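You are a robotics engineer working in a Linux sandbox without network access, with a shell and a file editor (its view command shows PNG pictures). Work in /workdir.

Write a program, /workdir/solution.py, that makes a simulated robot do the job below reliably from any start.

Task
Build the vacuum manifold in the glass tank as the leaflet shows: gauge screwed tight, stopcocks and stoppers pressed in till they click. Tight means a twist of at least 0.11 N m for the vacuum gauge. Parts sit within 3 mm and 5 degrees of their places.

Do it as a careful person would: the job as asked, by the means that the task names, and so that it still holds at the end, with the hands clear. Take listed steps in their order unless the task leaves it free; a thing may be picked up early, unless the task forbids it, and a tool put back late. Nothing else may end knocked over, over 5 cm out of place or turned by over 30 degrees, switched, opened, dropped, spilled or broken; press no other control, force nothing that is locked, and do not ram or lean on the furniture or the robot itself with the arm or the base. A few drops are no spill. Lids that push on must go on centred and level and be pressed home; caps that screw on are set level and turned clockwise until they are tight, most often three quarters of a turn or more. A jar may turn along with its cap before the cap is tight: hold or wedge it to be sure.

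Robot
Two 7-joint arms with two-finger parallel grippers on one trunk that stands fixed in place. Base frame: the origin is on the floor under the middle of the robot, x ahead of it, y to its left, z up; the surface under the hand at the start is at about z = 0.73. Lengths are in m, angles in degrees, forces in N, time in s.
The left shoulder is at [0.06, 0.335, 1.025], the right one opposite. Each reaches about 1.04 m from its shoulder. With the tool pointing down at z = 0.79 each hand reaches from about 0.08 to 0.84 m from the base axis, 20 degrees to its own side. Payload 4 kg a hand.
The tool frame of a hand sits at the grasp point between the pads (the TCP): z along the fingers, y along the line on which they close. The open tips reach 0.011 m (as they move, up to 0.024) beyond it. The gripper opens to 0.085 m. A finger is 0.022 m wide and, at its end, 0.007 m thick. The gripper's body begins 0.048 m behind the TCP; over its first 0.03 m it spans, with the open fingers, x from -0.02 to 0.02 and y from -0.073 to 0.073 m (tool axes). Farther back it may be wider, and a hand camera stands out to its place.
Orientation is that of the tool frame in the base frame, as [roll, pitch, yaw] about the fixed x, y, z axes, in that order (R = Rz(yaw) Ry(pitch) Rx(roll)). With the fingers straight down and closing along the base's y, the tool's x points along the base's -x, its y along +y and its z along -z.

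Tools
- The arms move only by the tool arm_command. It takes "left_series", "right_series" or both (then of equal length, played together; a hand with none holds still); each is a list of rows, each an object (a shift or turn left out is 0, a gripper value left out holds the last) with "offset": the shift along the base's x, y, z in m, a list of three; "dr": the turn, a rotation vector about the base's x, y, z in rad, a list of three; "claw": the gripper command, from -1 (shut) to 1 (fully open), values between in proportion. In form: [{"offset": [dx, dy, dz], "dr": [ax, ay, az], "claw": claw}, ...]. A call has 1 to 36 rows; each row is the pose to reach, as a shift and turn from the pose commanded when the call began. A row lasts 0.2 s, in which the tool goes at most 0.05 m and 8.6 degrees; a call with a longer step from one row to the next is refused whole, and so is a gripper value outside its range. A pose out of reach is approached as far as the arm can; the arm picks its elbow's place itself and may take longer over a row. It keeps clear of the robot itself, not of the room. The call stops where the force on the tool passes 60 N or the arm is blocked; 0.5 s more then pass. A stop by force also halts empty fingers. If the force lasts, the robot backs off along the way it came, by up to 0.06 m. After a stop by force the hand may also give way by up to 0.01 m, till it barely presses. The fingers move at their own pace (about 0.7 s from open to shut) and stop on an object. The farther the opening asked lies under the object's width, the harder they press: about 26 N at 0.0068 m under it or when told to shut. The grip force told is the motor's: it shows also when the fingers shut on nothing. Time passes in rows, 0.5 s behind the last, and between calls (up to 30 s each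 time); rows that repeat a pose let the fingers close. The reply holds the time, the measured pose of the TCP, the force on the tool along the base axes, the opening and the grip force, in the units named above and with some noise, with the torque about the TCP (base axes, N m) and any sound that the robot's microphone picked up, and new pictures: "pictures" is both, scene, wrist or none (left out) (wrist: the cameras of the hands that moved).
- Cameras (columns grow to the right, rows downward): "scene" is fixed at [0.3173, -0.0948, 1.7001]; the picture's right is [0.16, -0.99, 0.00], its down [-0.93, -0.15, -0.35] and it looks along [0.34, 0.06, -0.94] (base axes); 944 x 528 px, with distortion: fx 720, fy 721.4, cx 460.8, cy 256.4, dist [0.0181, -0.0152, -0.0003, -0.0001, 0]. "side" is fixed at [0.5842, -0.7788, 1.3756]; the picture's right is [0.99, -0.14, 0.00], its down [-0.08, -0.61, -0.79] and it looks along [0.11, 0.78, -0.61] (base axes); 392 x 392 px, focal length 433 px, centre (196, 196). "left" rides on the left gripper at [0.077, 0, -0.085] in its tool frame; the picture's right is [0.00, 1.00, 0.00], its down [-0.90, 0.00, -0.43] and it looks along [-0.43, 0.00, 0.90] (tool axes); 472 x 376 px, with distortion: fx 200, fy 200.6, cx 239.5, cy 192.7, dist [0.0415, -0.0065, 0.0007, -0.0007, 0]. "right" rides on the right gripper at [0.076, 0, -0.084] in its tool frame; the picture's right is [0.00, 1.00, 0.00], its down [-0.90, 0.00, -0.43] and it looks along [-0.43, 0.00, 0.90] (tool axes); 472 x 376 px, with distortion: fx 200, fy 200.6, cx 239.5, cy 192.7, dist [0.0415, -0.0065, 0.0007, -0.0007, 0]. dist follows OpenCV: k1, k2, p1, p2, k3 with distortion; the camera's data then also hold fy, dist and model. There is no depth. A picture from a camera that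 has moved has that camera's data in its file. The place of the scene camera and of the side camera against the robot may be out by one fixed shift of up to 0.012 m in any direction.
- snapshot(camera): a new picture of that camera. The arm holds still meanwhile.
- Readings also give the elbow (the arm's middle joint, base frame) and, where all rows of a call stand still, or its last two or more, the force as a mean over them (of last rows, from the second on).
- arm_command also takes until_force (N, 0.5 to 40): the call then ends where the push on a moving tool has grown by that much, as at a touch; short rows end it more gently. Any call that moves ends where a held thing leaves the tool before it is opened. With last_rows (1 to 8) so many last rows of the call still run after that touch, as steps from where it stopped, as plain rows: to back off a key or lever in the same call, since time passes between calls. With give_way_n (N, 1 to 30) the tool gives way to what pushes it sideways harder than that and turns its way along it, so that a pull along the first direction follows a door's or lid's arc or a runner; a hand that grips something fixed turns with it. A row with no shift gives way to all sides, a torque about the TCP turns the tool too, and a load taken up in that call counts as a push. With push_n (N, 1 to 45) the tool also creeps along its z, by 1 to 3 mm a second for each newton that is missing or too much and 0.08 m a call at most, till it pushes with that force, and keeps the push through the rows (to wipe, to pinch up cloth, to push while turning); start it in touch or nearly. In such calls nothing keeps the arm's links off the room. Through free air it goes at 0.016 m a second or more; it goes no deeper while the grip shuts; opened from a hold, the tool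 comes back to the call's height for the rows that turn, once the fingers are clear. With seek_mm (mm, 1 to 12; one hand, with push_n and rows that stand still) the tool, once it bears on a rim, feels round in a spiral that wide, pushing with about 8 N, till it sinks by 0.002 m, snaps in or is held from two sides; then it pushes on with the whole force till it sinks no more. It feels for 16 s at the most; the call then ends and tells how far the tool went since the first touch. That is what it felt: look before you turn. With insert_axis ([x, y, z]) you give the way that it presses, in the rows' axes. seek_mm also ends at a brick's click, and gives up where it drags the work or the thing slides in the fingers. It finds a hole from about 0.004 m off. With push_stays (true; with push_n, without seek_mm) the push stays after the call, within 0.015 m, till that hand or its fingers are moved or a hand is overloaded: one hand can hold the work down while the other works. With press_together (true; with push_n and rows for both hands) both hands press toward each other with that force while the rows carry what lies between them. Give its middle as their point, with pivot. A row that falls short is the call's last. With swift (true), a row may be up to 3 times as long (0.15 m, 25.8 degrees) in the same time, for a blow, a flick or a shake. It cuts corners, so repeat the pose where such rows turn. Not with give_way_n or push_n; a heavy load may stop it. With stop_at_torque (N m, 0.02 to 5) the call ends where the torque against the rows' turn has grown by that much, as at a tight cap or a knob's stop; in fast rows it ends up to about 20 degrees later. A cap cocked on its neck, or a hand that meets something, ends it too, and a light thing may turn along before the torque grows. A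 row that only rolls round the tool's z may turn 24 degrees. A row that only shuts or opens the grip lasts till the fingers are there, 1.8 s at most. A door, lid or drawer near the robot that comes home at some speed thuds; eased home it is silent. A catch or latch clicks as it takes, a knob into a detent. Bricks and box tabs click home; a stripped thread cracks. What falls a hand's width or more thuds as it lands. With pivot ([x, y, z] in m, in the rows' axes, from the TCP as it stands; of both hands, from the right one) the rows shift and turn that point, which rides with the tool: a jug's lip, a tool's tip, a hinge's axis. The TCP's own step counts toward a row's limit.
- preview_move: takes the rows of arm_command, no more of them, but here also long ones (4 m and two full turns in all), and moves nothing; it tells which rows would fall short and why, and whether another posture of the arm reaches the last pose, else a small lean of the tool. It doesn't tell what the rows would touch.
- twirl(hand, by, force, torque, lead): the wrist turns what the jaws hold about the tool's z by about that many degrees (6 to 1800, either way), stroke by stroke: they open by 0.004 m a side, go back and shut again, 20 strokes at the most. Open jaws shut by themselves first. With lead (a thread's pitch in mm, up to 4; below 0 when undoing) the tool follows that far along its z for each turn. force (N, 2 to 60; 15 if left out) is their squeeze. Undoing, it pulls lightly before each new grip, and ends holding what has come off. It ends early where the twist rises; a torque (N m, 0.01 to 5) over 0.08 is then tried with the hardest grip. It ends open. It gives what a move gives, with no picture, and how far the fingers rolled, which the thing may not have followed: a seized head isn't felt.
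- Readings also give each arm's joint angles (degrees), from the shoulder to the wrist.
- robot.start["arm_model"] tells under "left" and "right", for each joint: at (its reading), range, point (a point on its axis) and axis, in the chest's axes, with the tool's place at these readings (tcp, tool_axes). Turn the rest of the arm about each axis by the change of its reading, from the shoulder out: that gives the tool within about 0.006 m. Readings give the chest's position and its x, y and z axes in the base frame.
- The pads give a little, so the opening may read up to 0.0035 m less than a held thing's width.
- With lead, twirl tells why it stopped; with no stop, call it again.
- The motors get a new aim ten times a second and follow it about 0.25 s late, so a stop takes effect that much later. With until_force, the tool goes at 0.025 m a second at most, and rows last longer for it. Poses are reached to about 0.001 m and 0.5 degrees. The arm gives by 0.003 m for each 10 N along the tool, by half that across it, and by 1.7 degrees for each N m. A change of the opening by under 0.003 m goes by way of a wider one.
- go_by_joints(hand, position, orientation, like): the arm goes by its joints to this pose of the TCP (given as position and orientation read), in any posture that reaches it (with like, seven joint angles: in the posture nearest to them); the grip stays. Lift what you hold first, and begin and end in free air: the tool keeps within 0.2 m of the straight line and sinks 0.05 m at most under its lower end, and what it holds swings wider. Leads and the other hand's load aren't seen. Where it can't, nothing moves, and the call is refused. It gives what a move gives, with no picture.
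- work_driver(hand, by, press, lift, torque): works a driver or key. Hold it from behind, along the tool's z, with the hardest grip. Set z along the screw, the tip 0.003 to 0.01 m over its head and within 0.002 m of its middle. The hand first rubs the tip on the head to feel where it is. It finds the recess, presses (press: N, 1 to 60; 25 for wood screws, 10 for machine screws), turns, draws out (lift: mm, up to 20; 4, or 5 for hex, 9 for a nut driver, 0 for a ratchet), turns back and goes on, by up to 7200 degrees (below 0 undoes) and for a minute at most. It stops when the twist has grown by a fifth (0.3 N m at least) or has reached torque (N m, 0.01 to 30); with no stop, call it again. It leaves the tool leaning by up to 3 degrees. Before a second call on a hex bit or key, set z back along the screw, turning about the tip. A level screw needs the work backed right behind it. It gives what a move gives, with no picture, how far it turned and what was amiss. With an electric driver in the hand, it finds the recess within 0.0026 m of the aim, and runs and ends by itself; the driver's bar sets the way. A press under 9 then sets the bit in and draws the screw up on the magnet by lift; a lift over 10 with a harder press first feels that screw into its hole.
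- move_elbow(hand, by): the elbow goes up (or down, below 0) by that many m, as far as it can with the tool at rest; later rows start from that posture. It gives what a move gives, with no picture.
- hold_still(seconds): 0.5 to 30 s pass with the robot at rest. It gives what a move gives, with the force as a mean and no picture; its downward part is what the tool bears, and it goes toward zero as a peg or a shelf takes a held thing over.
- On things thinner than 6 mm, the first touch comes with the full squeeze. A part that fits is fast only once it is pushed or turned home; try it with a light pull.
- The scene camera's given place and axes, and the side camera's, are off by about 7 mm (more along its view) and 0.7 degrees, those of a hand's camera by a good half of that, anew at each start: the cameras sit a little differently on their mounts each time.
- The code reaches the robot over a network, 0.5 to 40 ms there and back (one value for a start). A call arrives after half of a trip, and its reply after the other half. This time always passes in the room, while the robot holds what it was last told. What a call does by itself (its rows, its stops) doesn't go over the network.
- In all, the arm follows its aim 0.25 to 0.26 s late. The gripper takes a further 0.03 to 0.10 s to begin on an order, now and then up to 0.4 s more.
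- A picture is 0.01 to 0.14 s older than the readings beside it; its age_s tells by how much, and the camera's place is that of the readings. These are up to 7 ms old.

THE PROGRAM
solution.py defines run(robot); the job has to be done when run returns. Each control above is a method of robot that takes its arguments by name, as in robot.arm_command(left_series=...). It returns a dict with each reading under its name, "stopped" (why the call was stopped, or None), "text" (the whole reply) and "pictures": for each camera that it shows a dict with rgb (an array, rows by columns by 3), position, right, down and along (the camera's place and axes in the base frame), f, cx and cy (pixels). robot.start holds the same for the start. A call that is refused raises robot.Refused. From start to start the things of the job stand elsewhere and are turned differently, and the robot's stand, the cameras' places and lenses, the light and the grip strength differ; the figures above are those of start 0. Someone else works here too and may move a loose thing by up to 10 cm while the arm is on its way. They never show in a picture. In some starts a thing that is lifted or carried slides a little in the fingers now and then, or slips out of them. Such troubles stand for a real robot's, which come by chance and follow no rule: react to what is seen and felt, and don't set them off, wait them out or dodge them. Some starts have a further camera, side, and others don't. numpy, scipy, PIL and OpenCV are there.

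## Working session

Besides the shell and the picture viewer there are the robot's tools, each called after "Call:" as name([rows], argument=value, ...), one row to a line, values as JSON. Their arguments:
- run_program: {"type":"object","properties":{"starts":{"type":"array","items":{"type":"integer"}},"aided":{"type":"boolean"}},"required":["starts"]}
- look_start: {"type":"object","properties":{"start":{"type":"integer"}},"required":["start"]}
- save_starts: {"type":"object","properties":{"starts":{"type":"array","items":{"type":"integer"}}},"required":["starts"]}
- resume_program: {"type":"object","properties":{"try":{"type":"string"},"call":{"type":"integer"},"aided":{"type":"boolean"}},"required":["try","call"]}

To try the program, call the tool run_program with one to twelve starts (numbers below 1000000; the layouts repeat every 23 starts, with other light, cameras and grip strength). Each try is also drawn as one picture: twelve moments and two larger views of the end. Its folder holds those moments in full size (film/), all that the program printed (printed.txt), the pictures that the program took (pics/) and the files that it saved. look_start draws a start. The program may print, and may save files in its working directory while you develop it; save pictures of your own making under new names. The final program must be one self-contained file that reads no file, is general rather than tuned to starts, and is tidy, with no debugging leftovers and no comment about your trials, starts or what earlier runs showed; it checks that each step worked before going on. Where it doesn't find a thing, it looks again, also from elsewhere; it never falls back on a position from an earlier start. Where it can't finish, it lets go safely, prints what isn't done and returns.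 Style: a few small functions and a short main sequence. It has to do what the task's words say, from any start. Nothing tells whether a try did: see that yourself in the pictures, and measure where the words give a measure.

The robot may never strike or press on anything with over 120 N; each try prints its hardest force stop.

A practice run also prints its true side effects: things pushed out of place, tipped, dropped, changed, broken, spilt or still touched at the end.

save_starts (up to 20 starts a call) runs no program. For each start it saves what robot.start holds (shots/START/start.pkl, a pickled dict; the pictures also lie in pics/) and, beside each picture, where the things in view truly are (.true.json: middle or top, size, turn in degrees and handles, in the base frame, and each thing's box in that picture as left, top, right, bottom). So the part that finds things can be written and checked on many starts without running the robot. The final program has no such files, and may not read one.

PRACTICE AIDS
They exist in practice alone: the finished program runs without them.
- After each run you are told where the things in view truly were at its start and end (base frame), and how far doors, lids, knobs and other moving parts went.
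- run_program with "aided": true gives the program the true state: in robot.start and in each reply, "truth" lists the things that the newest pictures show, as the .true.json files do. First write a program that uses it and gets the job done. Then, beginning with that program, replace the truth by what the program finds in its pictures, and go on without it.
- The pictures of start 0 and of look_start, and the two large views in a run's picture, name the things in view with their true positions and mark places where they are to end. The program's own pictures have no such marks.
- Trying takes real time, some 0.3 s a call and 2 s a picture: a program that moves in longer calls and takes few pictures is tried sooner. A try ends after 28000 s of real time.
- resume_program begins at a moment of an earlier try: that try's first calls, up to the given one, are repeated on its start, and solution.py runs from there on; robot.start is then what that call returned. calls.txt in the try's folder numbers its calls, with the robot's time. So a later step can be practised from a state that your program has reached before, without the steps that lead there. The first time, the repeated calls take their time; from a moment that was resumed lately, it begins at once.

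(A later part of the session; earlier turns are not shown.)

```bash
cd /workdir; cat src/i_act.py
```

```text
# ---------------------------------------------------------------- picking and placing

DOWNWARD, WARY = {'insert_axis': [0, 0, -1]}, {'until_force': 7}
PRESS = {'rack': 3, 'gasket': 5, 'cover': 8, 'gauge': 4}
LEEWAY = {'gasket': 0.5, 'cover': 1.2, 'gauge': 2.5, 'tube': 5, 'rack': 3, 'cartridge': 3.5}
CLICKS = ('stopcock', 'stopper')
EDGING = [(-2.5, -1.5, 2.5, 3, 6), (-2.5, -1.5, -3, 3, 6), (1.5, -1.5, -3, 3, 6), (1.5, -1.5, -3, 0, 6),
          (1.5, 1.5, -3, 0, 6), (1.5, 1.5, -3.5, 0, 0), (0.5, 0.5, -5, 0, 0)]
CROSS = np.array([0 * X, X, -X, 0 * X, Y, -Y, 0 * X])
DAB, THREAD, TIGHT = np.array([3, -4]), 3, 0.22


def hover(bench, arm, focus, where, height, opening=None):
    """Come down to this height over where(), a pose that follows the thing in focus, and look at it."""
    def tips():
        return apply(where(), Z * 20)

    tall = max([OVERHEAD] + [t.skin[:, 2].max() for t in bench.others(arm.load)[1:]
                             if norm((t.middle - tips())[:2]) < 120 + t.shape.radius])
    outline = apply(where(), arm.outline())
    safe = max(tall + 12 - outline[:, 2].min(), min(Relief(bench.things[:1], bench.beside).depth(outline, 0), 250))
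    bench.travel(arm, arm.shaft(where(), 0, max(safe, height))[-1], opening)
    bench.check(arm, tips(), focus)
    if safe > height + 15:
        arm.go(arm.shaft(where(), safe, height), 20, **WARY)
        bench.check(arm, tips(), focus)


def grip(move, thing):
    """Shut the fingers on the thing, which thereby comes to their middle and squares up with them."""
    arm = move.arm
    arm.grip(0)
    if not GRIPS[thing.kind].width - 6 < arm.opening < move.width + 2:
        let_go(arm, move.opening, 30)
        raise Trouble(f'the fingers did not shut on the {thing.kind} as they should', thing)
    shift, turning = gap(frame(), inv(thing.pose @ move.grasp) @ arm.pose)
    arm.load, arm.hold = thing, inv(move.grasp @ frame(shift * [1, 0, 1], turn(turning * Y)))


def let_go(arm, opening, rise):
    """Open the fingers, less far if they meet something, and draw the hand up."""
    arm.load = None
    arm.grip(opening)
    if arm.opening < opening - 1.5:
        arm.grip(arm.opening - 2)
    arm.rise(rise)


def landmark(bench, thing):
    """What best shows where a thing is, and the thing's pose on that: for a glass tube it is its stand."""
    stand = bench.the('tube stand')
    for home in homes(stand, 'tube') if stand and thing.kind == 'tube' else ():
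        if norm(apply(stand.pose @ home, thing.shape.middle) - thing.middle) < 7:
            return stand, frame(home[:3, 3], stand.pose[:3, :3].T @ thing.pose[:3, :3])
    return thing, frame()


def take(bench, thing, move):
    """Come down on the thing and grip it."""
    arm, planned = move.arm, thing.pose
    focus, offset = landmark(bench, thing)
    clear = thing.skin[:, 2].max() - apply(thing.pose @ move.grasp, hand_shape(round(move.opening)).skin)[:, 2].min()
    hover(bench, arm, focus, lambda: focus.pose @ offset @ move.grasp, clear + 15, move.opening)
    thing.pose = focus.pose @ offset
    if norm(gap(planned, thing.pose)[0]) > 5 or norm(gap(planned, thing.pose)[1]) > 20:
        raise Trouble(f'the {thing.kind} stands a little otherwise than planned for')
    tool = thing.pose @ move.grasp
    arm.go(arm.shaft(tool, arm.pose[2, 3] - tool[2, 3], clear + 3), 12)
    arm.settle(shifted(tool, Z * (clear + 3)), 1)
    if arm.follow([tool], 4, until_force=4) and arm.pose[2, 3] > tool[2, 3] + 2:
        arm.rise(clear + 10)
        raise Trouble(f'the fingers met something on their way to the {thing.kind}', thing)
    arm.settle(tool)
    grip(move, thing)


def sound_out(arm, seat, spin):
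    """Touch the cover beside the seat with the load's foot, which tells how far the load has slid in the fingers."""
    tool = seat.goal @ frame([0, 9, seat.depth - 0.5]) @ spin @ inv(arm.hold)
    arm.go([shifted(tool, Z * 7)], 8, **WARY)
    if arm.follow([shifted(tool, -Z * 4)], 1, until_force=2.5):
        log('   sounded', round((arm.pose - tool)[2, 3], 1))
        arm.hold = shifted(arm.hold, arm.pose[2, :3] * (tool - arm.pose)[2, 3])
    arm.rise(4)


def dab_in(arm, seat, spin):
    """Get the foot of a small part into the seat: bring it down lightly where the hole is likeliest, till it sinks."""
    spots = lattice(spread(-3, 3, 0.25), spread(-3, 3, 0.25), [0])
    odds = np.exp(-1.5 * norm(spots))
    for attempt in range(12):
        above, below = seat.goal @ frame(spots[np.argmax(odds)] + np.outer(seat.depth + DAB, Z)) @ spin @ inv(arm.hold)
        arm.go([above], 8, **({} if attempt else WARY))
        arm.settle(above, 0.5)
        arm.follow([below], 1, until_force=2.5)
        foot = local(seat.goal, arm.load.pose[:3, 3]) - Z * seat.depth
        log('   dab', attempt, foot, gap(seat.goal @ spin, arm.load.pose)[1])
        if foot[2] < -2:
            return True
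        odds *= 1 - (0.8 if foot[2] > -1 else 0.3) * np.exp(-(norm((spots - foot)[:, :2]) / 0.9) ** 2)
    return False


def edge_in(arm, seat, spin):
    """Get the foot of a long part into the seat, one end first and then one side; else the other way round."""
    skin = arm.load.shape.skin
    corner = skin[skin[:, 2] < 0.1].max(0)
    way = np.array([frame(corner + [x, y, seat.depth + z], turn([-roll, pitch, 0])) @ frame(-corner)
                    for x, y, z, pitch, roll in EDGING])
    ways = [seat.goal @ flip @ way @ flip @ spin @ inv(arm.hold) for flip in (frame(), frame(axes=turn(Z * 180)))]
    for first, *rest in sorted(ways, key=lambda poses: max(arm.strain(poses).max(), 0.7)):
        arm.go([first], 8, **WARY)
        arm.settle(first, 1)
        arm.follow(rest, 1, until_force=15)
        log('   edge', local(seat.goal, arm.load.pose[:3, 3]) - Z * seat.depth, gap(seat.goal @ spin, arm.load.pose)[1])
        if local(seat.goal, arm.load.pose[:3, 3])[2] < seat.depth - 2:
            return True
    return False


def press(arm, force):
    arm.command([arm.pose] * 6, push_n=force, give_way_n=1, **DOWNWARD)


def press_to_click(arm, clicks):
    """Press till so many things in all have clicked in; on a cartridge only lightly, or its stopcock pops out."""
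    for force in (4, 7, 12) if arm.load.kind == 'stopcock' else (3,):
        if arm.clicks < clicks:
            press(arm, force)


def lower(arm, seat, spin):
    """Lower the load into the seat and press it home. Returns how much is left to go."""
    tool, clicks = seat.goal @ spin @ inv(arm.hold), arm.clicks + (seat.final and seat.kind in CLICKS)

    def left():
        return arm.pose[2, 3] - tool[2, 3]

    if not seat.depth:
        arm.settle(shifted(tool, Z * 2.5))
    if not seat.depth or (dab_in if arm.load.shape.small else edge_in)(arm, seat, spin):
        line = shifted(arm.pose, -Z * left()) if arm.load.shape.small else tool
        for _ in range(5):
            before = left()
            for height, step in (seat.drop + 4, 5), (seat.drop or (-2 if seat.depth else -8), 1.2):
                if left() > height + step:
                    arm.follow([shifted(line, Z * height)], step, until_force=2.5 if arm.load.shape.small else 4)
            if seat.final and seat.kind in PRESS:
                press(arm, PRESS[seat.kind])
            if left() < seat.drop + 2 or left() > before - 2:
                break
        press_to_click(arm, clicks)
    for reach in (2, 3.5) * (seat.final and seat.kind in ('gasket', 'cover')):
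        if left() > 0.7:
            arm.command(paced(shifted(arm.pose, CROSS @ seat.goal[:3, :3].T * reach), reach / 3), push_n=3, **DOWNWARD)
            press(arm, PRESS[seat.kind])
    return left() - seat.drop


def best_outlook(arm, pose, base):
    """The shift of the hand that lets its camera see most of the base, past the load."""
    shifts = np.concatenate([heading(np.arange(0, 360, 30)) * far for far in (60, 100)])
    points = apply(base.pose, base.shape.edges[:, 0])

    def seen(tool):
        camera = tool @ arm.camera.on_hand
        clear = ~hidden(camera[:3, 3], points, [Thing(arm.load.kind, tool @ arm.hold)])
        return np.mean(arm.camera.sees(arm.camera.pixels(points, camera)) * clear) - ramp(arm.strain(tool), 0.7, 1)

    return max(shifts, key=lambda shift: seen(shifted(pose, shift)) - norm(shift) / 500)


def place(bench, move):
    """Put the load in the move's seat and let go of it."""
    arm, seat, thing, base = move.arm, move.seat, move.arm.load, move.seat.footing

    def tool():
        return seat.goal @ move.spin @ inv(arm.hold)

    aside = best_outlook(arm, shifted(tool(), Z * (seat.depth + 30)), base) if base and not thing.shape.small else 0 * Z
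    hover(bench, arm, base, lambda: shifted(tool(), aside), seat.depth + 30)
    arm.go([shifted(tool(), Z * max(arm.pose[2, 3] - tool()[2, 3], seat.depth + 10)), shifted(tool(), Z * (seat.depth + 6))], 15, **WARY)
    if seat.final and seat.kind == 'gauge':
        sound_out(arm, seat, move.spin)
    log('   aim', thing.kind, seat.goal[:3, 3], arm.clicks)
    clicks, left = arm.clicks, lower(arm, seat, move.spin)
    log('   left', round(left, 1), 'off', (arm.pose - tool())[:2, 3], arm.clicks)
    if arm.clicks <= clicks and (seat.final and seat.kind == 'stopcock' or left > (LEEWAY.get(family(thing.kind), 2) if seat.depth else 8)):
        arm.rise(seat.depth + 10 - min(left, seat.depth), 4)
        raise Trouble(f'the {thing.kind} did not go in')
    thing.pose = shifted(seat.goal @ move.spin, (arm.pose - tool())[:3, 3] * [1, 1, 0] * (not base))
    if seat.final:
        seat.thing, thing.seat, thing.pose = thing, seat, seat.goal
    let_go(arm, move.release, seat.drop + 45)


def reseat(bench, move, clicks):
    """Grip a fitted part again, turn it to where it belongs and press till all that popped out has clicked in."""
    arm, part = move.arm, move.seat.thing
    take(bench, part, move)
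    if part.kind == 'stopcock':
        arm.command([turned(arm.pose, 1.1 * gap(part.pose, move.seat.goal)[1], part.pose[:3, 3])] * 3)
    if arm.clicks < clicks:
        arm.follow([shifted(arm.pose, -Z * 2)], 1, until_force=2)
    press_to_click(arm, clicks)
    part.pose = move.seat.goal
    let_go(arm, move.release, 45)


def strokes(bench, gauge):
    """The arm and the poses of its hand, round the gauge clockwise, that make the longest stroke."""
    relief, best = Relief(bench.others(gauge), bench.wall), (0, None, None)
    for arm, lean in itertools.product(bench.arms, (0, 8, -8, 16, -16, 25, -25)):
        tool = frame(Z * 32, turn(Y * lean) @ DOWN) @ frame(Z * (7 - fingertip(38)))
        poses = frame(gauge.pose[:3, 3], turn(np.outer(np.arange(0, -720, -7.5), Z))) @ tool
        free = (arm.strain(shifted(poses, Z * 10)) < 0.8) & (relief.crowding(apply(poses, hand_shape(54).skin)) < 2)
        runs, count = ndimage.label(free)
        for run in (poses[runs == i + 1] for i in range(count)):
            best = max(best, (len(run) - abs(lean) / 2 - 4 * arm.parked, arm, run), key=lambda option: option[0])
    return best[1:]


def creep(arm, poses, axis):
    """Turn on in small steps; returns whether the twist about the upright axis came up to TIGHT."""
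    def twist():
        return arm.torque[2] + np.cross(arm.pose[:3, 3] - axis, arm.force)[2] / 1000

    rest = twist()
    for pose in paced(poses, 10, 4):
        arm.command([frame([*pose[:2, 3], arm.pose[2, 3]], pose[:3, :3])] * 3, push_n=5, **DOWNWARD)
        log('   twist', round(twist() - rest, 2))
        if twist() - rest > TIGHT:
            return True
    return False


def screw_in(bench, gauge):
    """Turn the gauge clockwise in strokes till the twist rises, and then slowly till it is tight."""
    arm, poses = strokes(bench, gauge)
    log('   stroke', arm.hand, len(poses), tilt(poses[0]))
    around, snug = inv(gauge.pose) @ poses, False
    hover(bench, arm, gauge.base, lambda: gauge.pose @ around[0], 30, 54)
    poses = gauge.pose @ around
    for _ in range(30):
        arm.go([poses[0]], 8)
        arm.settle(poses[0])
        arm.grip(0)
        if abs(arm.opening - GRIPS['gauge'].width) > 3:
            let_go(arm, 54, 40)
            raise Trouble('the fingers did not shut on the gauge as they should', bench.the('tank'))
        if snug and creep(arm, poses[:8], gauge.middle):
            return let_go(arm, 54, 40)
        snug = not snug and arm.follow(shifted(poses, Z * (arm.pose - poses[0])[2, 3]), push_n=5, stop_at_torque=0.15, **DOWNWARD)
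        arm.grip(54)
        arm.go(poses[np.argmin(norm(gap(poses, arm.pose)[1]))::-1])
    raise Trouble('the gauge did not get tight')
```

```bash
cd /workdir; cat src/f_arm.py; grep -n -B22 -A6 REFUSED runs/040_start9/log.txt | cut -c1-230
```

```text
# ---------------------------------------------------------------- moving an arm

UPPER_ARM, FOREARM, WRIST, REACH = 421, 314.5, 310, 718
PARKING, PARKED_JOINTS = (390, 570, 1005), (-25, 16, 0, 95, 0, 68)
DOWN = np.diag([-1, 1, -1])


class Trouble(Exception):
    """A step did not work, and these things may no longer be where they were."""

    def __init__(self, message, *doubted):
        super().__init__(message)
        self.doubted = doubted


def attitude(spin, lean):
    """The tool's axes: fingers down, spun about the vertical, then leaning by a level vector of degrees."""
    return turn(np.cross(lean, Z)) @ turn(np.multiply.outer(spin, Z)) @ DOWN


def paced(poses, step, angle=8):
    """Poses along the way through these, at most a step and an angle apart; the first is left out."""
    shift, turning = gap(poses[:-1], poses[1:])
    times = np.r_[0, np.cumsum(np.maximum(norm(shift) / step, norm(turning) / angle) + 1e-6)]
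    ticks = spread(0, times[-1], 1)[1:]
    return frame(np.transpose([np.interp(ticks, times, poses[:, i, 3]) for i in range(3)]),
                 Slerp(times, Rotation.from_matrix(poses[:, :3, :3]))(ticks).as_matrix())


class Arm:
    def __init__(self, robot, hand):
        self.robot, self.hand, self.side = robot, hand, HANDS[hand]
        self.shoulder = np.array(robot.start['chest position']) * 1000 + [60, 335 * self.side, 0]
        self.camera, self.tone, self.load, self.hold, self.parked, self.clicks = None, None, None, None, False, 0
        self.read(robot.start)
        self.socket = inv(self.pose) @ camera_pose(robot.start['pictures'][hand])

    def read(self, reply):
        """Take in a reply. The load, if there is one, moves with the hand, as hold tells."""
        place, angles, opening, self.force, self.torque, self.joints = (
            np.array(reply[f'{self.hand}_{name}'])
            for name in ('position', 'orientation', 'grip_width', 'ft_force', 'wrist_torque', 'joint angles'))
        self.pose = frame(place * 1000, Rotation.from_euler('xyz', angles, degrees=True).as_matrix())
        self.opening, self.stopped = opening * 1000, reply['stopped']
        heard = ' '.join(re.findall(r'heard:.*', reply['text']))
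        self.clicks += heard.count('snap') - heard.count('pop')
        if self.load:
            self.load.pose = self.pose @ self.hold

    def picture(self):
        picture = self.robot.snapshot(camera=self.hand)['pictures'][self.hand]
        mount = self.camera.mount if self.camera else np.zeros(6)
        return View(self.hand, picture, self.pose, self.opening, self.socket, mount)

    def view(self):
        view = self.picture()
        classify(view, self.tone)
        return view

    def watch_load(self, view):
        """Follow the load if it has slid or tipped in the fingers."""
        held, views = Thing(self.load.kind, self.hold), [view.in_hand()]
        pads, up, long = Z * (fingertip(self.opening) - 6), self.pose[2, :3], not held.shape.small
        spin = self.hold[:3, 2] * (5 if held.kind == 'stopcock' else 0.2 * long)
        tight, loose = (motions([X * (0.3 + long), Y * 0.15, up * slide], [Y, spin]) for slide in (0.3, 1.5))
        seen = kept = best_fit(held, [(self.hold, tight)], views, [], pads)
        follow_lever(kept, views, [], tight, pads)
        if kept.score < 0.5:
            drops = (0, 3, -3, 6, -6, 9) if abs(unit(held.middle - views[0].eye) @ up) < 0.9 or long else (0,)
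            slid = best_fit(held, [(shifted(turned(self.hold, Y * tip, pads), -up * drop), loose) for drop, tip in
                                   lattice(drops, (0, -5, 5, -10, 10, -17, 17, -25, 25))], views, [], pads)
            follow_lever(slid, views, [], tight, pads)
            seen = slid if slid.score > max(kept.score + 0.25, 0.55) else kept
        log('   hold', held.kind, round(kept.score, 2), *(['slid', round(slid.score, 2), round(norm(slid.skin - held.skin).max(), 1), 'TAKEN' * (seen is slid)] if kept.score < 0.5 else []), 'change', *gap(self.hold, seen.pose), 'was', tdiff(self.load), 'is', tdiff(Thing(held.kind, self.pose @ seen.pose)))
        if seen.score > 0.35 and (seen is not kept or held.kind not in ('tube', 'rack')):
            self.hold, self.load.pose = seen.pose, self.pose @ seen.pose

    def body(self):
        return Thing('hand', self.pose, hand_shape(round(self.opening)))

    def outline(self):
        """Points on the hand and its load, in the tool's frame."""
        skin = hand_shape(round(self.opening)).skin
        return np.r_[skin, apply(self.hold, self.load.shape.skin[::3])] if self.load else skin

    def posture(self, poses, about=160):
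        """The way from shoulder to wrist, the lean, and the twist of the wrist away from the arm's bearing."""
        span = poses[..., :3, 3] - WRIST * poses[..., :3, 2] - self.shoulder
        lean = unit(poses[..., :3, 2] * [1, 1, 0]) * (180 - tilt(poses))[..., None]
        spin = np.degrees(np.arctan2(-poses[..., 1, 0] - poses[..., 0, 1], poses[..., 1, 1] - poses[..., 0, 0]))
        return span, lean, (self.side * (spin - bearing(span)) - about + 180) % 360 + about - 180

    def stance(self, place, lean, twist):
        span = place - WRIST * attitude(0, lean)[..., 2] - self.shoulder
        return frame(place, attitude(bearing(span) + self.side * twist, lean))

    def strain(self, poses):
        """How near the poses are to the arm's limits: 0 is easy, beyond 1 is out of reach."""
        span, _, twist = self.posture(poses)
        far, along = norm(span), poses[..., :3, 2]
        slope = np.arcsin(span[..., 2] / far) - np.arccos(np.clip(
            (far ** 2 + FOREARM ** 2 - UPPER_ARM ** 2) / (2 * far * FOREARM), -1, 1))
        bend = np.degrees(slope - np.arctan2(along[..., 2], np.sum(along * heading(bearing(span)), -1)))
        return np.max([0 * far, 1 + (far - REACH) / 60, (400 - far) / 80, (bend - 97) / 13, (30 - bend) / 20,
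                       (np.abs(twist - 160) - 125) / 25, (-self.side * span[..., 1] - 400) / 130], 0)

    def drawn_in(self, poses, least):
        """The poses moved toward the shoulder by so much, or by more where they are out of reach."""
        span = self.posture(poses)[0]
        excess = norm(span[:, :2]) - np.sqrt(np.maximum(REACH ** 2 - span[:, 2] ** 2, 300 ** 2))
        return shifted(poses, -heading(bearing(span)) * np.maximum(excess, least)[:, None])

    def shaft(self, pose, start, end):
        """Poses straight above this one from one height to another, drawn in where they are out of reach."""
        return self.drawn_in(shifted(pose, np.outer(spread(start, end, 15), Z)), 0)

    def route(self, goal, relief, start=None):
        """Poses that lead the hand and its load up, over all that is in the way, and down to the goal."""
        ends, outline = np.array([self.pose if start is None else start, goal]), self.outline()
        about = np.clip(165 - self.joints[6], 90, 250) if start is None else 160
        span, lean, twist = self.posture(ends, np.array([about, 160]))
        spin = bearing(span) + self.side * twist
        effort = max(norm(gap(*ends)[0]) / 15, (np.ptp(spin) + norm(lean[1] - lean[0])) / 6, 1)
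        shares = np.c_[spread(1, 0, 1 / effort), spread(0, 1, 1 / effort)]
        poses = frame(shares @ ends[:, :3, 3], attitude(shares @ spin, shares @ lean))
        for _ in range(15):
            rise = np.maximum(relief.depth(apply(poses, outline)) + 15, 0)
            heights = poses[:, 2, 3] + ndimage.maximum_filter1d(rise * (rise < 380), 3)
            poses[:, 2, 3] = np.minimum(np.maximum.accumulate(heights), np.maximum.accumulate(heights[::-1])[::-1])
            poses = self.drawn_in(poses, 15 * ndimage.maximum_filter1d(rise >= 380, 5))
            if rise.max() < 1:
                break
        up, down = poses[[0, -1], 2, 3] - ends[:, 2, 3]
        return np.concatenate([self.shaft(ends[0], 0, up)[1:], poses, self.shaft(goal, down, 0)[:-1], [goal]])

    def rows(self, poses):
        rows, last = [], 0 * Z
        for shift, turning in zip(*gap(self.pose, np.array(poses))):
            last = min(turning, turning - 360 * unit(turning), key=lambda option: norm(option - last))
            rows.append({'offset': list(shift / 1000), 'dr': list(np.radians(last))})
        return rows

    def manages(self, poses):
        """Whether the arm can go through these poses from where it is."""
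        some = poses[np.unique(np.int_(np.linspace(0, len(poses) - 1, 36)))]
        try:
            return 'every row is in reach' in self.robot.preview_move(**{f'{self.hand}_series': self.rows(some)})['text']
        except self.robot.Refused:
            return False

    def command(self, poses, opening=None, **options):
        rows = self.rows(poses)
        if opening is not None:
            rows[0]['claw'] = opening / 42.5 - 1
        self.parked = False
        reply = self.robot.arm_command(**{f'{self.hand}_series': rows}, **options)
        self.read(reply)
        if 'out of reach' in reply['text'] and norm(np.array(gap(self.pose, poses[-1]))).max() > 4:
            self.stopped = 'out of reach'
        if self.load and self.opening < GRIPS[self.load.kind].width - 6:
            lost, self.load = self.load, None
            raise Trouble(f'the {lost.kind} slipped out of the fingers', lost)

    def follow(self, poses, step=40, opening=None, **options):
        """Go through the poses; returns whether something stopped the hand."""
        rows = paced(np.array([self.pose, *poses]), step)
        for part in np.array_split(np.r_[rows, rows[-1:]], len(rows) // 33 + 1):
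            self.command([*paced(np.array([self.pose, part[0]]), 48, 8.5), *part[1:]], opening, **options)
            if self.stopped:
                return True
        return False

    def go(self, poses, step=40, opening=None, **options):
        if self.follow(poses, step, opening, **options):
            raise Trouble(f'the {self.hand} hand was stopped on its way')

    def rise(self, height, step=12):
        self.go(self.shaft(self.pose, 0, height)[1:], step)

    def awkward(self):
        """Whether the arm has wound itself into a posture near the ends of its joints."""
        return self.joints[1] < -5 or np.any(np.abs(self.joints[:6]) > (110, 110, 100, 140, 100, 112))

    def tidy_posture(self):
        """Bring the elbow and wrist of a parked arm back to their usual posture."""
        if np.abs(self.joints[1:6] - PARKED_JOINTS[1:]).max() > 50:
            angles = Rotation.from_matrix(self.pose[:3, :3]).as_euler('xyz', degrees=True)
            with contextlib.suppress(self.robot.Refused):
                self.read(self.robot.go_by_joints(hand=self.hand, position=list(self.pose[:3, 3] / 1000),
                                                  orientation=list(angles), like=[*PARKED_JOINTS, self.joints[6]]))

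    def settle(self, pose, within=0.6, tries=3):
        """Take out the error that a move has left."""
        for _ in range(tries):
            shift, turning = gap(self.pose, pose)
            if norm(shift[:2]) < within and abs(shift[2]) < 1.2 and norm(turning) < 0.5 or norm(self.force) > 7:
                break
            self.go([pose], 10)

    def grip(self, opening):
        self.command([self.pose], opening)
502-[376 628]    r arm 18 p [684.6  91.1 933.5] w 14.3 F [0.0, -0.3, -0.7] Mz 0.03 q [ 35  58  15  34 -21  73  29] el 1.25
503-[377 628]   snap 65 right
504-[377 628]    hold stopcock 0.64 change [-0.4  0.  -0.1] [-0.  -0.2  0.1] was T? is T?
505-[377 628]    seen * cover 0.81 was 0.81 [-0.3 -0.4  0. ] -0.3 T[-0.1  0.7  0. ] tilt 0 dyaw -0.5
506-[378 630]    r arm 4 until_force=7 p [684.5  91.1 898.9] w 14.3 F [-0.1, 0.5, 0.9] Mz 0.05
507-[378 630]    aim stopcock [688.6  95.7 835. ] 2
508-[379 631]    r arm 2 until_force=7 p [685.3  91.  894.8] w 14.3 F [-0.1, -0.1, 0.0] Mz -0.02
509-[380 633]    r arm 9 until_force=2.5 p [685.6  90.9 888.2] w 14.3 F [0.8, 2.0, 0.3] Mz 0.01 q [ 36  60  16  38 -22  68  30] el 1.23
510-[380 633]    dab 0 [ 0.1 -0.3 -3.6] [-0.2  0.3 -0.3]
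511-[381 635]    r arm 8 until_force=2.5 p [685.8  90.6 882.7] w 14.3 F [1.1, 1.5, -0.3] Mz 0.0 heard: snap stopped in row 8 (right hand): the force on the tool changed
512-[381 635]    left -0.0 off [ 0.7 -0.1] 3
513-[382 636]    r arm 1 p [685.5  90.6 883.9] w 36.4 F [0.0, 0.8, -0.2] Mz 0.01
514-[383 638]    r arm 5 p [685.4  89.7 926.8] w 36.4 F [-0.2, -1.0, -0.3] Mz 0.0
515-[384 638]   snap 66 right
516-[384 638]    placed stopcock 0.88 True [ 0.2 -0.5  0. ] [ 0.   0.  13.1] T?
517-[385 640]    r arm 3 p [687.1  90.5 914.2] w 36.4 F [-0.3, -0.2, -0.2] Mz 0.02
518-[386 640]   snap 67 right
519-[386 640]    seen * stopcock 0.84 was 0.87 [ 0.1 -0.1  0. ] 3.9 T?
520-[387 641]    r arm 3 p [685.5  88.3 897.3] w 36.4 F [-0.5, -0.1, -1.1] Mz -0.02
521-[388 642]    r arm 2 p [687.8  89.5 896. ] w 36.4 F [0.1, 0.9, 0.5] Mz -0.02
522-[389 644]    r arm 5 until_force=4 p [686.7  89.8 883.7] w 36.4 F [-0.5, -0.2, 0.2] Mz -0.02
523-[390 645]    r arm 1 p [687.2  89.5 884.8] w 14.7 F [0.2, -1.4, 1.2] Mz -0.01 heard: pop
524:[390 645] REFUSED arm_command row 1 steps farther than a row can; nothing moved
525-[391 648]    r arm 9 p [503.6 -26.6 881.4] w 14.7 F [0.0, -1.4, 0.3] Mz 0.02 q [ 32  32   7  96 -23  41  61] el 1.38
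526-[392 654]    r arm 33 until_force=3 p [504.8 -24.6 778.5] w 14.7 F [-0.2, 1.2, 0.3] Mz -0.04 q [ 29  43   2 100 -28  26  68] el 1.33 stopped in row 28 (right hand): the force on the tool change
527-[393 655]    r arm 1 p [504.7 -24.6 778.4] w 29.7 F [0.8, -0.5, 0.5] Mz 0.03
528-[394 657]    r arm 7 p [504.3 -24.5 838.5] w 29.7 F [-0.5, -0.7, -0.5] Mz 0.01
529-[395 660]    r arm 16 p [ 389.5 -570.1 1005.7] w 29.7 F [-1.0, -0.6, 0.8] Mz 0.01 q [-12  16  30  96  -9  69  89] el 1.43
530-[395 660] END
```

```bash
cd /workdir; cat src/g_look.py
```

```text
# ---------------------------------------------------------------- looking round

OUTLOOKS = [((480, 230, 950), (0, 0, 0), 30), ((560, 40, 930), (20, 0, 0), 45), ((590, 100, 945), (22, -12, 0), 120),
            ((610, 50, 945), (36, 0, 0), 215), ((520, 130, 930), (10, 0, 0), 215), ((560, 100, 940), (20, 15, 0), 290)]
PARTS = ['tank', 'rack', 'gasket', 'cover', 'tube stand', 'parts stand', 'gauge', *CARTRIDGES,
         *['tube', 'stopcock', 'stopper'] * 4]
OVERHEAD = TABLE + 85


class Bench:
    """The two arms, and the things known on the table in front of them, the leaflet first."""

    def __init__(self, robot):
        self.arms = [Arm(robot, hand) for hand in HANDS]
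        self.things, self.confirmed, self.blocked, self.wall, self.beside = [], set(), [], TABLE, TABLE

    def the(self, kind):
        return next((thing for thing in self.things if thing.kind == kind), None)

    def loose(self):
        return [thing for thing in self.things[1:] if not thing.base and all(arm.load is not thing for arm in self.arms)]

    def others(self, *things):
        return [thing for thing in self.things if thing not in things]

    def riders(self, thing):
        """The parts that have been fitted to a thing, and those fitted to them."""
        return [rider for part in self.things if part.base is thing for rider in (part, *self.riders(part))]

    def move(self, thing, pose):
        thing.pose = pose
        for rider in self.riders(thing):
            rider.pose = rider.seat.goal

    def missing(self):
        return list((Counter(PARTS) - Counter(thing.kind for thing in self.things)).elements())

    def relief(self, arm, floor=OVERHEAD):
        """What this arm has to pass over, with room for unknown things up to the floor."""
        hands = [other.body() for other in self.arms if other is not arm]
        return Relief(self.others(arm.load) + hands, np.maximum(self.beside, floor))

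    def travel(self, arm, goal, opening=None):
        """Take the hand to the goal; the other hand makes way."""
        self.park(*[other for other in self.arms if other is not arm])
        if arm.awkward():
            self.park(arm)
        arm.go(arm.route(goal, self.relief(arm)), opening=opening)

    def park(self, arm):
        if not arm.parked:
            goal = arm.stance(np.multiply(PARKING, (1, arm.side, 1)), 0 * Z, np.clip(165 - arm.joints[6], 60, 200))
            arm.follow(arm.route(goal, self.relief(arm)))
            arm.tidy_posture()
            arm.parked = True

    def first_look(self):
        """Views of the table from a few fixed, high poses; they tell how the cameras sit and where the leaflet is."""
        views = []
        for arm in self.arms:
            for place, lean, twist in OUTLOOKS:
                mirror = np.array([1, arm.side, 1])
                self.travel(arm, arm.stance(place * mirror, lean * mirror, twist))
                views.append(arm.picture())
            arm.camera, arm.tone = views[-1], usual_table_tone(views[-len(OUTLOOKS):])
            for view in views[-len(OUTLOOKS):]:
                classify(view, arm.tone)
        self.things = [find_leaflet(views, calibrate(views))]
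        self.wall, self.beside = surroundings(self.things[0])
        return views

    def viewpoints(self, arm, aims, distance, relief):
        """Poses of the hand, clear of everything, from which its camera has one of the aims in the middle."""
        leans = np.r_[[(0, 0)], lattice((22, 45), (-70, -35, 0, 35, 70))]
        aim, lean, twist = lattice(range(len(aims)), range(len(leans)), (30, 80, 130, 180, 230, 290)).T
        lean = heading(bearing(aims[aim] - arm.shoulder) + leans[lean, 1]) * leans[lean, :1]
        sight = apply(arm.camera.on_hand, np.array([0, -0.2, 0.98]) * distance)
        poses = arm.stance(aims[aim], lean, twist) @ frame(-sight)
        rise = relief.depth(apply(poses, arm.outline()[::2])) + 15
        poses = shifted(poses, Z * np.maximum(rise, 0)[:, None])
        return poses[(arm.strain(poses) < 1) & (rise < 120)]

    def next_view(self, arms, points, need, earlier, distance, floor):
        """The arm and the pose whose view best adds to what the earlier ones show of the points."""
        some = np.random.default_rng(len(earlier)).choice(len(points), 10, p=need ** 2 / np.sum(need ** 2))
        aims = np.r_[[need @ points / need.sum()], points[some] if np.ptp(points, axis=0).max() > distance else points[:0]]
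        eyes, options = np.array([view.eye for view in earlier] + [1e4 * Z]), []
        for arm in arms:
            poses = self.viewpoints(arm, aims, distance, self.relief(arm, floor))
            cameras = poses @ arm.camera.on_hand
            fresh = ramp(norm(cameras[:, None, :3, 3] - eyes).min(1), 0, distance / 2)
            shift, turning = gap(arm.pose, poses) if len(poses) else (poses[:, 0], poses[:, 0])
            ease = 1 / (1 + norm(shift) / 2000 + norm(turning) / 700 + arm.strain(poses) / 10 + arm.parked / 4)
            gains = np.minimum(arm.camera.worth(points, distance, cameras) * fresh[:, None], need) * ease[:, None]
            blocks = self.things + [other.body() for other in self.arms if other is not arm and not other.parked]
            options += [(gains[i, ~hidden(cameras[i, :3, 3], points, blocks)].sum(), arm, poses[i])
                        for i in np.argsort(-gains.sum(1))[:30]]
        for gain, arm, pose in sorted(options, key=lambda option: -option[0])[:8]:
            if gain > 0.02 * len(points) and arm.manages(arm.route(pose, self.relief(arm))):
                return arm, pose
        return None, None

    def look_over(self, points, want, distance, floor=OVERHEAD, views=()):
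        """Add views, from about this distance, till each point has been seen from as many sides as wanted."""
        views, arms = list(views), [arm for arm in self.arms if not arm.load]
        for arm in self.arms:
            if arm.load:
                self.park(arm)
        for _ in range(24):
            seen = sum(view.worth(points, distance) * ~hidden(view.eye, points, self.things) for view in views)
            need = np.clip(want - seen + np.zeros(len(points)), 0, 1)
            arm, pose = self.next_view(arms, points, need, views, distance, floor) if need.mean() > 0.03 else (None, None)
            if not arm:
                break
            self.travel(arm, pose)
            views.append(arm.view())
        return views

    def find(self, views, points, small, doubted=()):
        """Find the doubted things and the missing ones, either the small or the large, round the points."""
        stale = [thing for thing in doubted if thing.shape.small == small]
        wanted = [kind for kind in self.missing() if SHAPES[kind].small == small] + [thing.kind for thing in stale]
        known = self.others(*[t for thing in doubted if thing.shape.small >= small for t in (thing, *self.riders(thing))])
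        for new in Search(views, points, known).find(wanted) if wanted else ():
            old = min((t for t in stale if t.kind == new.kind), key=lambda t: norm(t.middle - new.middle), default=None)
            if new.kind == 'tank' and (new.pose[:3, 0] @ old.pose[:3, 0] < 0 if old else faces_back(new, views)):
                new.pose = new.pose @ frame(axes=turn(Z * 180))
            log('   found', new.kind, new.middle, round(tilt(new.pose)), round(new.score, 2), old and gap(old.pose, new.pose)[0], tdiff(new))
            if old:
                stale.remove(old)
                self.update(old, new)
            else:
                self.things.append(new)
        self.things = self.others(*[thing for thing in stale if not (thing.seat or self.riders(thing))])

    def update(self, thing, seen):
        """Take in where a thing has been found. A fitted part counts as loose again if it is clearly elsewhere."""
        moved = norm(thing.middle - seen.middle)
        if moved < 3:
            self.confirmed.add(thing)
        if thing.seat and moved > 8 and seen.score > 0.6:
            thing.seat.vacate()
        if not thing.seat:
            thing.score, thing.inspected = seen.score, thing.inspected and moved < 3
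            self.move(thing, seen.pose)

    def search(self, points, doubted, want, distance):
        """Look over the points afresh and find there the doubted things and whatever else is missing."""
        views = self.look_over(points, want, distance)
        for small in (False, True) if views else ():
            self.find(views, points, small, doubted)

    def inspect(self, thing):
        """Look at a thing from nearby and settle anew what it is and how it lies."""
        self.search(thing.skin[::len(thing.skin) // 40] + Z, [thing], 1.3 if thing.shape.small else 0.8, 180)
        thing.inspected = True

    def inspect_doubtful(self):
        for thing in self.loose():
            if not thing.inspected and thing.kind != 'tube' and (thing.score < 0.55 or tilt(thing.pose) > 3):
                self.inspect(thing)

    def company(self, thing):
        """The thing and all that may have moved with it: the stand that it is in, and the parts on or near either."""
        stands = [t for t in self.things if t.kind in STANDS and support(thing.middle + Z * 100, [t]) > TABLE]
        return list({thing, *stands, *[t for t in self.loose() for large in (thing, *stands)
                                       if t.shape.small and norm(t.middle - large.middle) < large.shape.radius]})

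    def look_for(self, doubted=()):
        """Find things that are no longer where they were, and any other that is missing."""
        for thing in doubted:
            if thing in self.things:
                around = thing.middle * [1, 1, 0] + lattice(spread(-110, 110, 20), spread(-110, 110, 20), [TABLE + 20])
                self.search(around, self.company(thing), 1.7, 220)
        self.inspect_doubtful()
        for distance in (260, 190):
            if self.missing():
                self.search(table_points(self.things[0], 30), [t for t in self.loose() if t.score < 0.5], 2, distance)
                self.inspect_doubtful()

    def survey(self):
        views = self.first_look()
        points = table_points(self.things[0], 30)
        views = self.look_over(points, 3, 300, OVERHEAD + 35, views)
        for small in (False, True):
            self.find(views, points, small)
            refine(views, [thing for thing in self.loose() if thing.score > 0.5])
        log('mounts', *[arm.camera.mount for arm in self.arms])
        self.look_for()

    def showing(self, thing, views):
        points, others = apply(thing.pose, thing.shape.edges[::3, 0]), self.others(thing)
        return [view for view in views if view.shows(points, others).mean() > 0.4]

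    def refit(self, thing, views):
        """The thing where the views show it, with how clearly they do; not a number if they cannot tell."""
        seen, views = Thing(thing.kind, thing.pose), self.showing(thing, views)
        seen.score = np.nan
        if views:
            starts = [(shifted(thing.pose, way), slack_of(thing)) for way in (0 * Z, *3.5 * heading(np.arange(0, 360, 60)))]
            seen = best_fit(thing, starts, views, self.others(thing))
        follow_lever(seen, views, self.others(thing), slack_of(seen))
        return seen

    def check(self, arm, place, focus):
        """Take a picture, refit the load and the thing in focus to it, and see that the things round the place
        are still there."""
        view, doubted = arm.view(), []
        if arm.load:
            arm.watch_load(view)
        for thing in self.things[1:]:
            near = thing in self.loose() and thing.kind != 'tube' and norm((thing.middle - place)[:2]) < 110 + thing.shape.radius
            if thing is focus or near:
                seen = self.refit(thing, [view])
                if thing is focus or seen.score < 0.4: log('   seen', '*' * (thing is focus), thing.kind, round(seen.score, 2), 'was', round(thing.score, 2), gap(thing.pose, seen.pose)[0], round(gap(thing.pose, seen.pose)[1][2], 1), tdiff(seen))
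                jump = norm(seen.skin - thing.skin).max() * bool(arm.load)
                if seen.score < (0.2 if thing is not focus else 0.65 if jump > 3.5 else 0.35):
                    doubted += [self.the('tank') if thing.base else thing] * (thing not in self.confirmed)
                    self.confirmed |= {thing} if thing.base else set()
                elif thing is focus and seen.score > 0.75 * (1.5 < jump <= 3.5):
                    self.move(thing, seen.pose)
        if doubted:
            raise Trouble(f'the {doubted[0].kind} was not where it had been', *doubted)
```

```bash
cd /workdir; sed -n 480,503p runs/040_start9/log.txt | cut -c1-200; cat dev/sum.sh; cd dev; W=200 bash sum.sh 040_start11 | head -150
```

```text
[359 603]    l arm 6 push_n=4 give_way_n=1 p [675.9  61.8 884.5] w 14.7 F [-0.4, -1.8, 3.1] Mz 0.04 heard: snap
[359 603]    left 0.1 off [-0.  -0.1] 1
[360 604]    l arm 1 p [675.9  62.4 882.7] w 36.9 F [1.0, 0.6, 0.2] Mz 0.01
[361 605]    l arm 5 p [675.6  63.2 928.7] w 36.9 F [0.6, 0.4, -0.4] Mz -0.03
[362 605]   snap 62 left
[362 605]    placed stopcock 0.93 True [ 0.  -0.2  0. ] [ 0.   0.  -2.5] T[ 0.3 -0.1  0.5] tilt 0 dyaw 0.7
[362 605] CHECKPOINT 362
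[363 610]    l arm 16 p [ 389.9  569.5 1005.6] w 36.9 F [-0.2, -0.1, 0.3] Mz 0.06 q [-24  15  14  96  -3  68 -15] el 1.43
[364 610]   preview right hand would fall short: row 24, 25, 26, 27 (row 24: joint 6 at its end (1 is at the shoulder); short by 0.28 m and 11.0 degrees; another posture of the arm reaches the last po
[365 610] MOVE stopcock [ 627.5 -319.8  746.5] 0 right 11.5 lean 16 open 36.5 36.5 to seat
[366 614]    r arm 14 p [ 623.6 -314.4  854.8] w 36.7 F [-0.1, 0.7, -0.8] Mz 0.0 q [ 37  48  50  88 -28  49 -38] el 1.3
[367 614]   snap 63 right
[367 614]    seen * stopcock 0.89 was 0.87 [ 0.4 -0.6  0. ] -1.6 T?
[368 616]    r arm 4 until_force=7 p [ 625.4 -315.2  804.3] w 36.7 F [0.0, -0.2, 0.4] Mz 0.01
[369 616]   snap 64 right
[369 616]    seen * stopcock 0.91 was 0.87 [ 0.1 -0.1  0. ] 0.4 T?
[370 618]    r arm 3 p [ 624.  -315.3  791.2] w 36.7 F [1.3, -0.3, 1.1] Mz -0.02
[371 619]    r arm 5 until_force=4 p [ 624.  -315.6  779. ] w 36.7 F [-0.4, 0.5, -0.1] Mz 0.03
[372 620]    r arm 2 p [ 625.  -315.7  779.3] w 36.7 F [0.8, -0.2, -0.3] Mz 0.01
[373 621]    r arm 2 p [ 624.1 -315.6  777.7] w 36.7 F [0.4, -0.5, 0.6] Mz -0.02
[374 622]    r arm 1 p [ 624.3 -315.3  777.8] w 14.3 F [0.1, -0.1, 0.3] Mz 0.02
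[375 624]    r arm 3 p [ 624.4 -315.6  798.5] w 14.3 F [0.1, 0.1, -0.3] Mz 0.01
[376 628]    r arm 18 p [684.6  91.1 933.5] w 14.3 F [0.0, -0.3, -0.7] Mz 0.03 q [ 35  58  15  34 -21  73  29] el 1.25
[377 628]   snap 65 right
#!/bin/bash
# sum.sh RUN [pattern]
d=/workdir/runs/$1; [ -d $d ] || d=$(ls -d /workdir/runs/$1* | head -1)
grep -E "${2:-TROUBLE|placed|left [-0-9]|Trace|MOVE|twist|heard: [^s]|Trouble|found|END}" $d/log.txt | sed 's/\[ */[/g; s/  */ /g; s/ q .*el [0-9.]*//; s/ tilt 0//' | cut -c1-${W:-130}
[54 86] found cover [506.4 -186.1 739. ] 0 0.81 None T[-0.4 0.1 0. ] dyaw -0.5
[54 86] found tank [654.3 27.1 778. ] 0 0.79 None T[0.7 -0.1 0. ] dyaw -0.0
[54 86] found parts stand [679.8 -198.3 737.5] 0 0.77 None 
[54 86] found gasket [519.9 27. 735.5] 0 0.75 None T[0.1 0. -0.5] dyaw -0.0
[54 86] found rack [497.8 254.8 769.8] 0 0.75 None T[0.2 0.2 0.2] dyaw -0.4
[54 86] found tube stand [669.4 269.6 743.5] 0 0.53 None 
[54 86] found yellow [579.8 107.7 764.9] 0 0.8 None T[0.2 0.3 0.1]
[54 86] found stopper [581.2 -131. 739.3] 0 0.86 None T?
[54 86] found stopper [754.3 101.6 739.3] 0 0.84 None T[0.7 0.4 -0.3]
[54 86] found stopper [792.3 -247.4 739.3] 0 0.84 None T?
[54 86] found green [603.8 165.8 764.9] 0 0.68 None T[0.2 0.2 0.1]
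[54 86] found stopper [465.8 99.5 739.3] 0 0.81 None T?
[54 86] found stopcock [572. -207.1 746.5] 0 0.8 None T[0.3 -0.4 -0.5] dyaw -0.2
[54 86] found stopcock [439.9 -78.7 746.5] 0 0.78 None T[0.3 0.3 -0.5] dyaw 0.5
[54 86] found stopcock [566.8 -256.8 746.5] 0 0.82 None T?
[54 86] found purple [749.8 26.3 764.9] 0 0.57 None T[0.2 -0.3 0.1]
[54 86] found stopcock [448.3 -144.8 746.5] 0 0.81 None T?
[54 86] found orange [761.5 303.1 764.9] 0 0.5 None T[0.5 -0.1 0.1]
[54 86] found tube [641.4 250.3 771. ] 0 0.62 None T[0.6 -0.3 0. ]
[54 86] found gauge [750.3 -57.7 750. ] 0 0.61 None T[-0.3 -0.3 0. ]
[54 86] found tube [643.2 214.5 771. ] 0 0.6 None T[-0.2 -0.5 0. ]
[54 86] found tube [640.2 286.2 771. ] 0 0.55 None T[0.8 -0.2 0. ]
[54 86] found tube [639.4 322.8 771. ] 0 0.49 None T[0.6 -0.8 0. ]
[63 126] found tube stand [669.4 269.1 743.5] 0 0.51 [-0.1 -0.5 0. ] 
[76 142] found orange [762. 303.1 764.9] 0 0.59 [0.4 -0. 0. ] T[-0. -0.1 0.1]
[77 142] MOVE stopper [754.6 101.6 739.3] 0 left 7.8 lean 8 open 39.8 39.8 to (None, array([566.3, 381.6, 730. ]), 0)
[92 183] left -5.1 off [0.2 0.1] 0
[93 184] l arm 1 p [566.5 379.2 755.3] w 39.6 F [0.1, 0.1, 0.5] Mz 0.01 heard: thud
[112 210] MOVE rack [497.7 254.6 769.8] 0 left 1.1 lean 0 open 36 36 to seat
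[128 250] left 3.2 off [0.4 -1.2] 0
[129 256] TROUBLE the rack did not go in
[168 317] found tube [639.3 322.1 771. ] 0 0.53 [-0. -0.7 0. ] T[0.7 -0.1 0. ]
[231 420] TROUBLE the tank was not where it had been
[244 436] found tank [683.4 17. 778. ] 0 0.67 [28.6 -10.1 0. ] T[0.6 0. 0. ] dyaw -0.1
[244 436] found yellow [579.7 107.9 764.9] 0 0.72 [-0.1 0. 0. ] T[0.3 0.1 0.1]
[244 436] found purple [749.7 26.2 764.9] 0 0.7 [0. -0.1 0. ] T[0.3 -0.2 0.1]
[351 600] left 3.5 off [-0. 0.9] 0
[352 605] TROUBLE the rack did not go in
[353 607] TROUBLE the rack slipped out of the fingers
[475 784] TROUBLE no rack was found
[587 942] TROUBLE no rack was found
[695 1118] TROUBLE no rack was found
[807 1291] TROUBLE no rack was found
[911 1453] TROUBLE no rack was found
[913 1465] END
```

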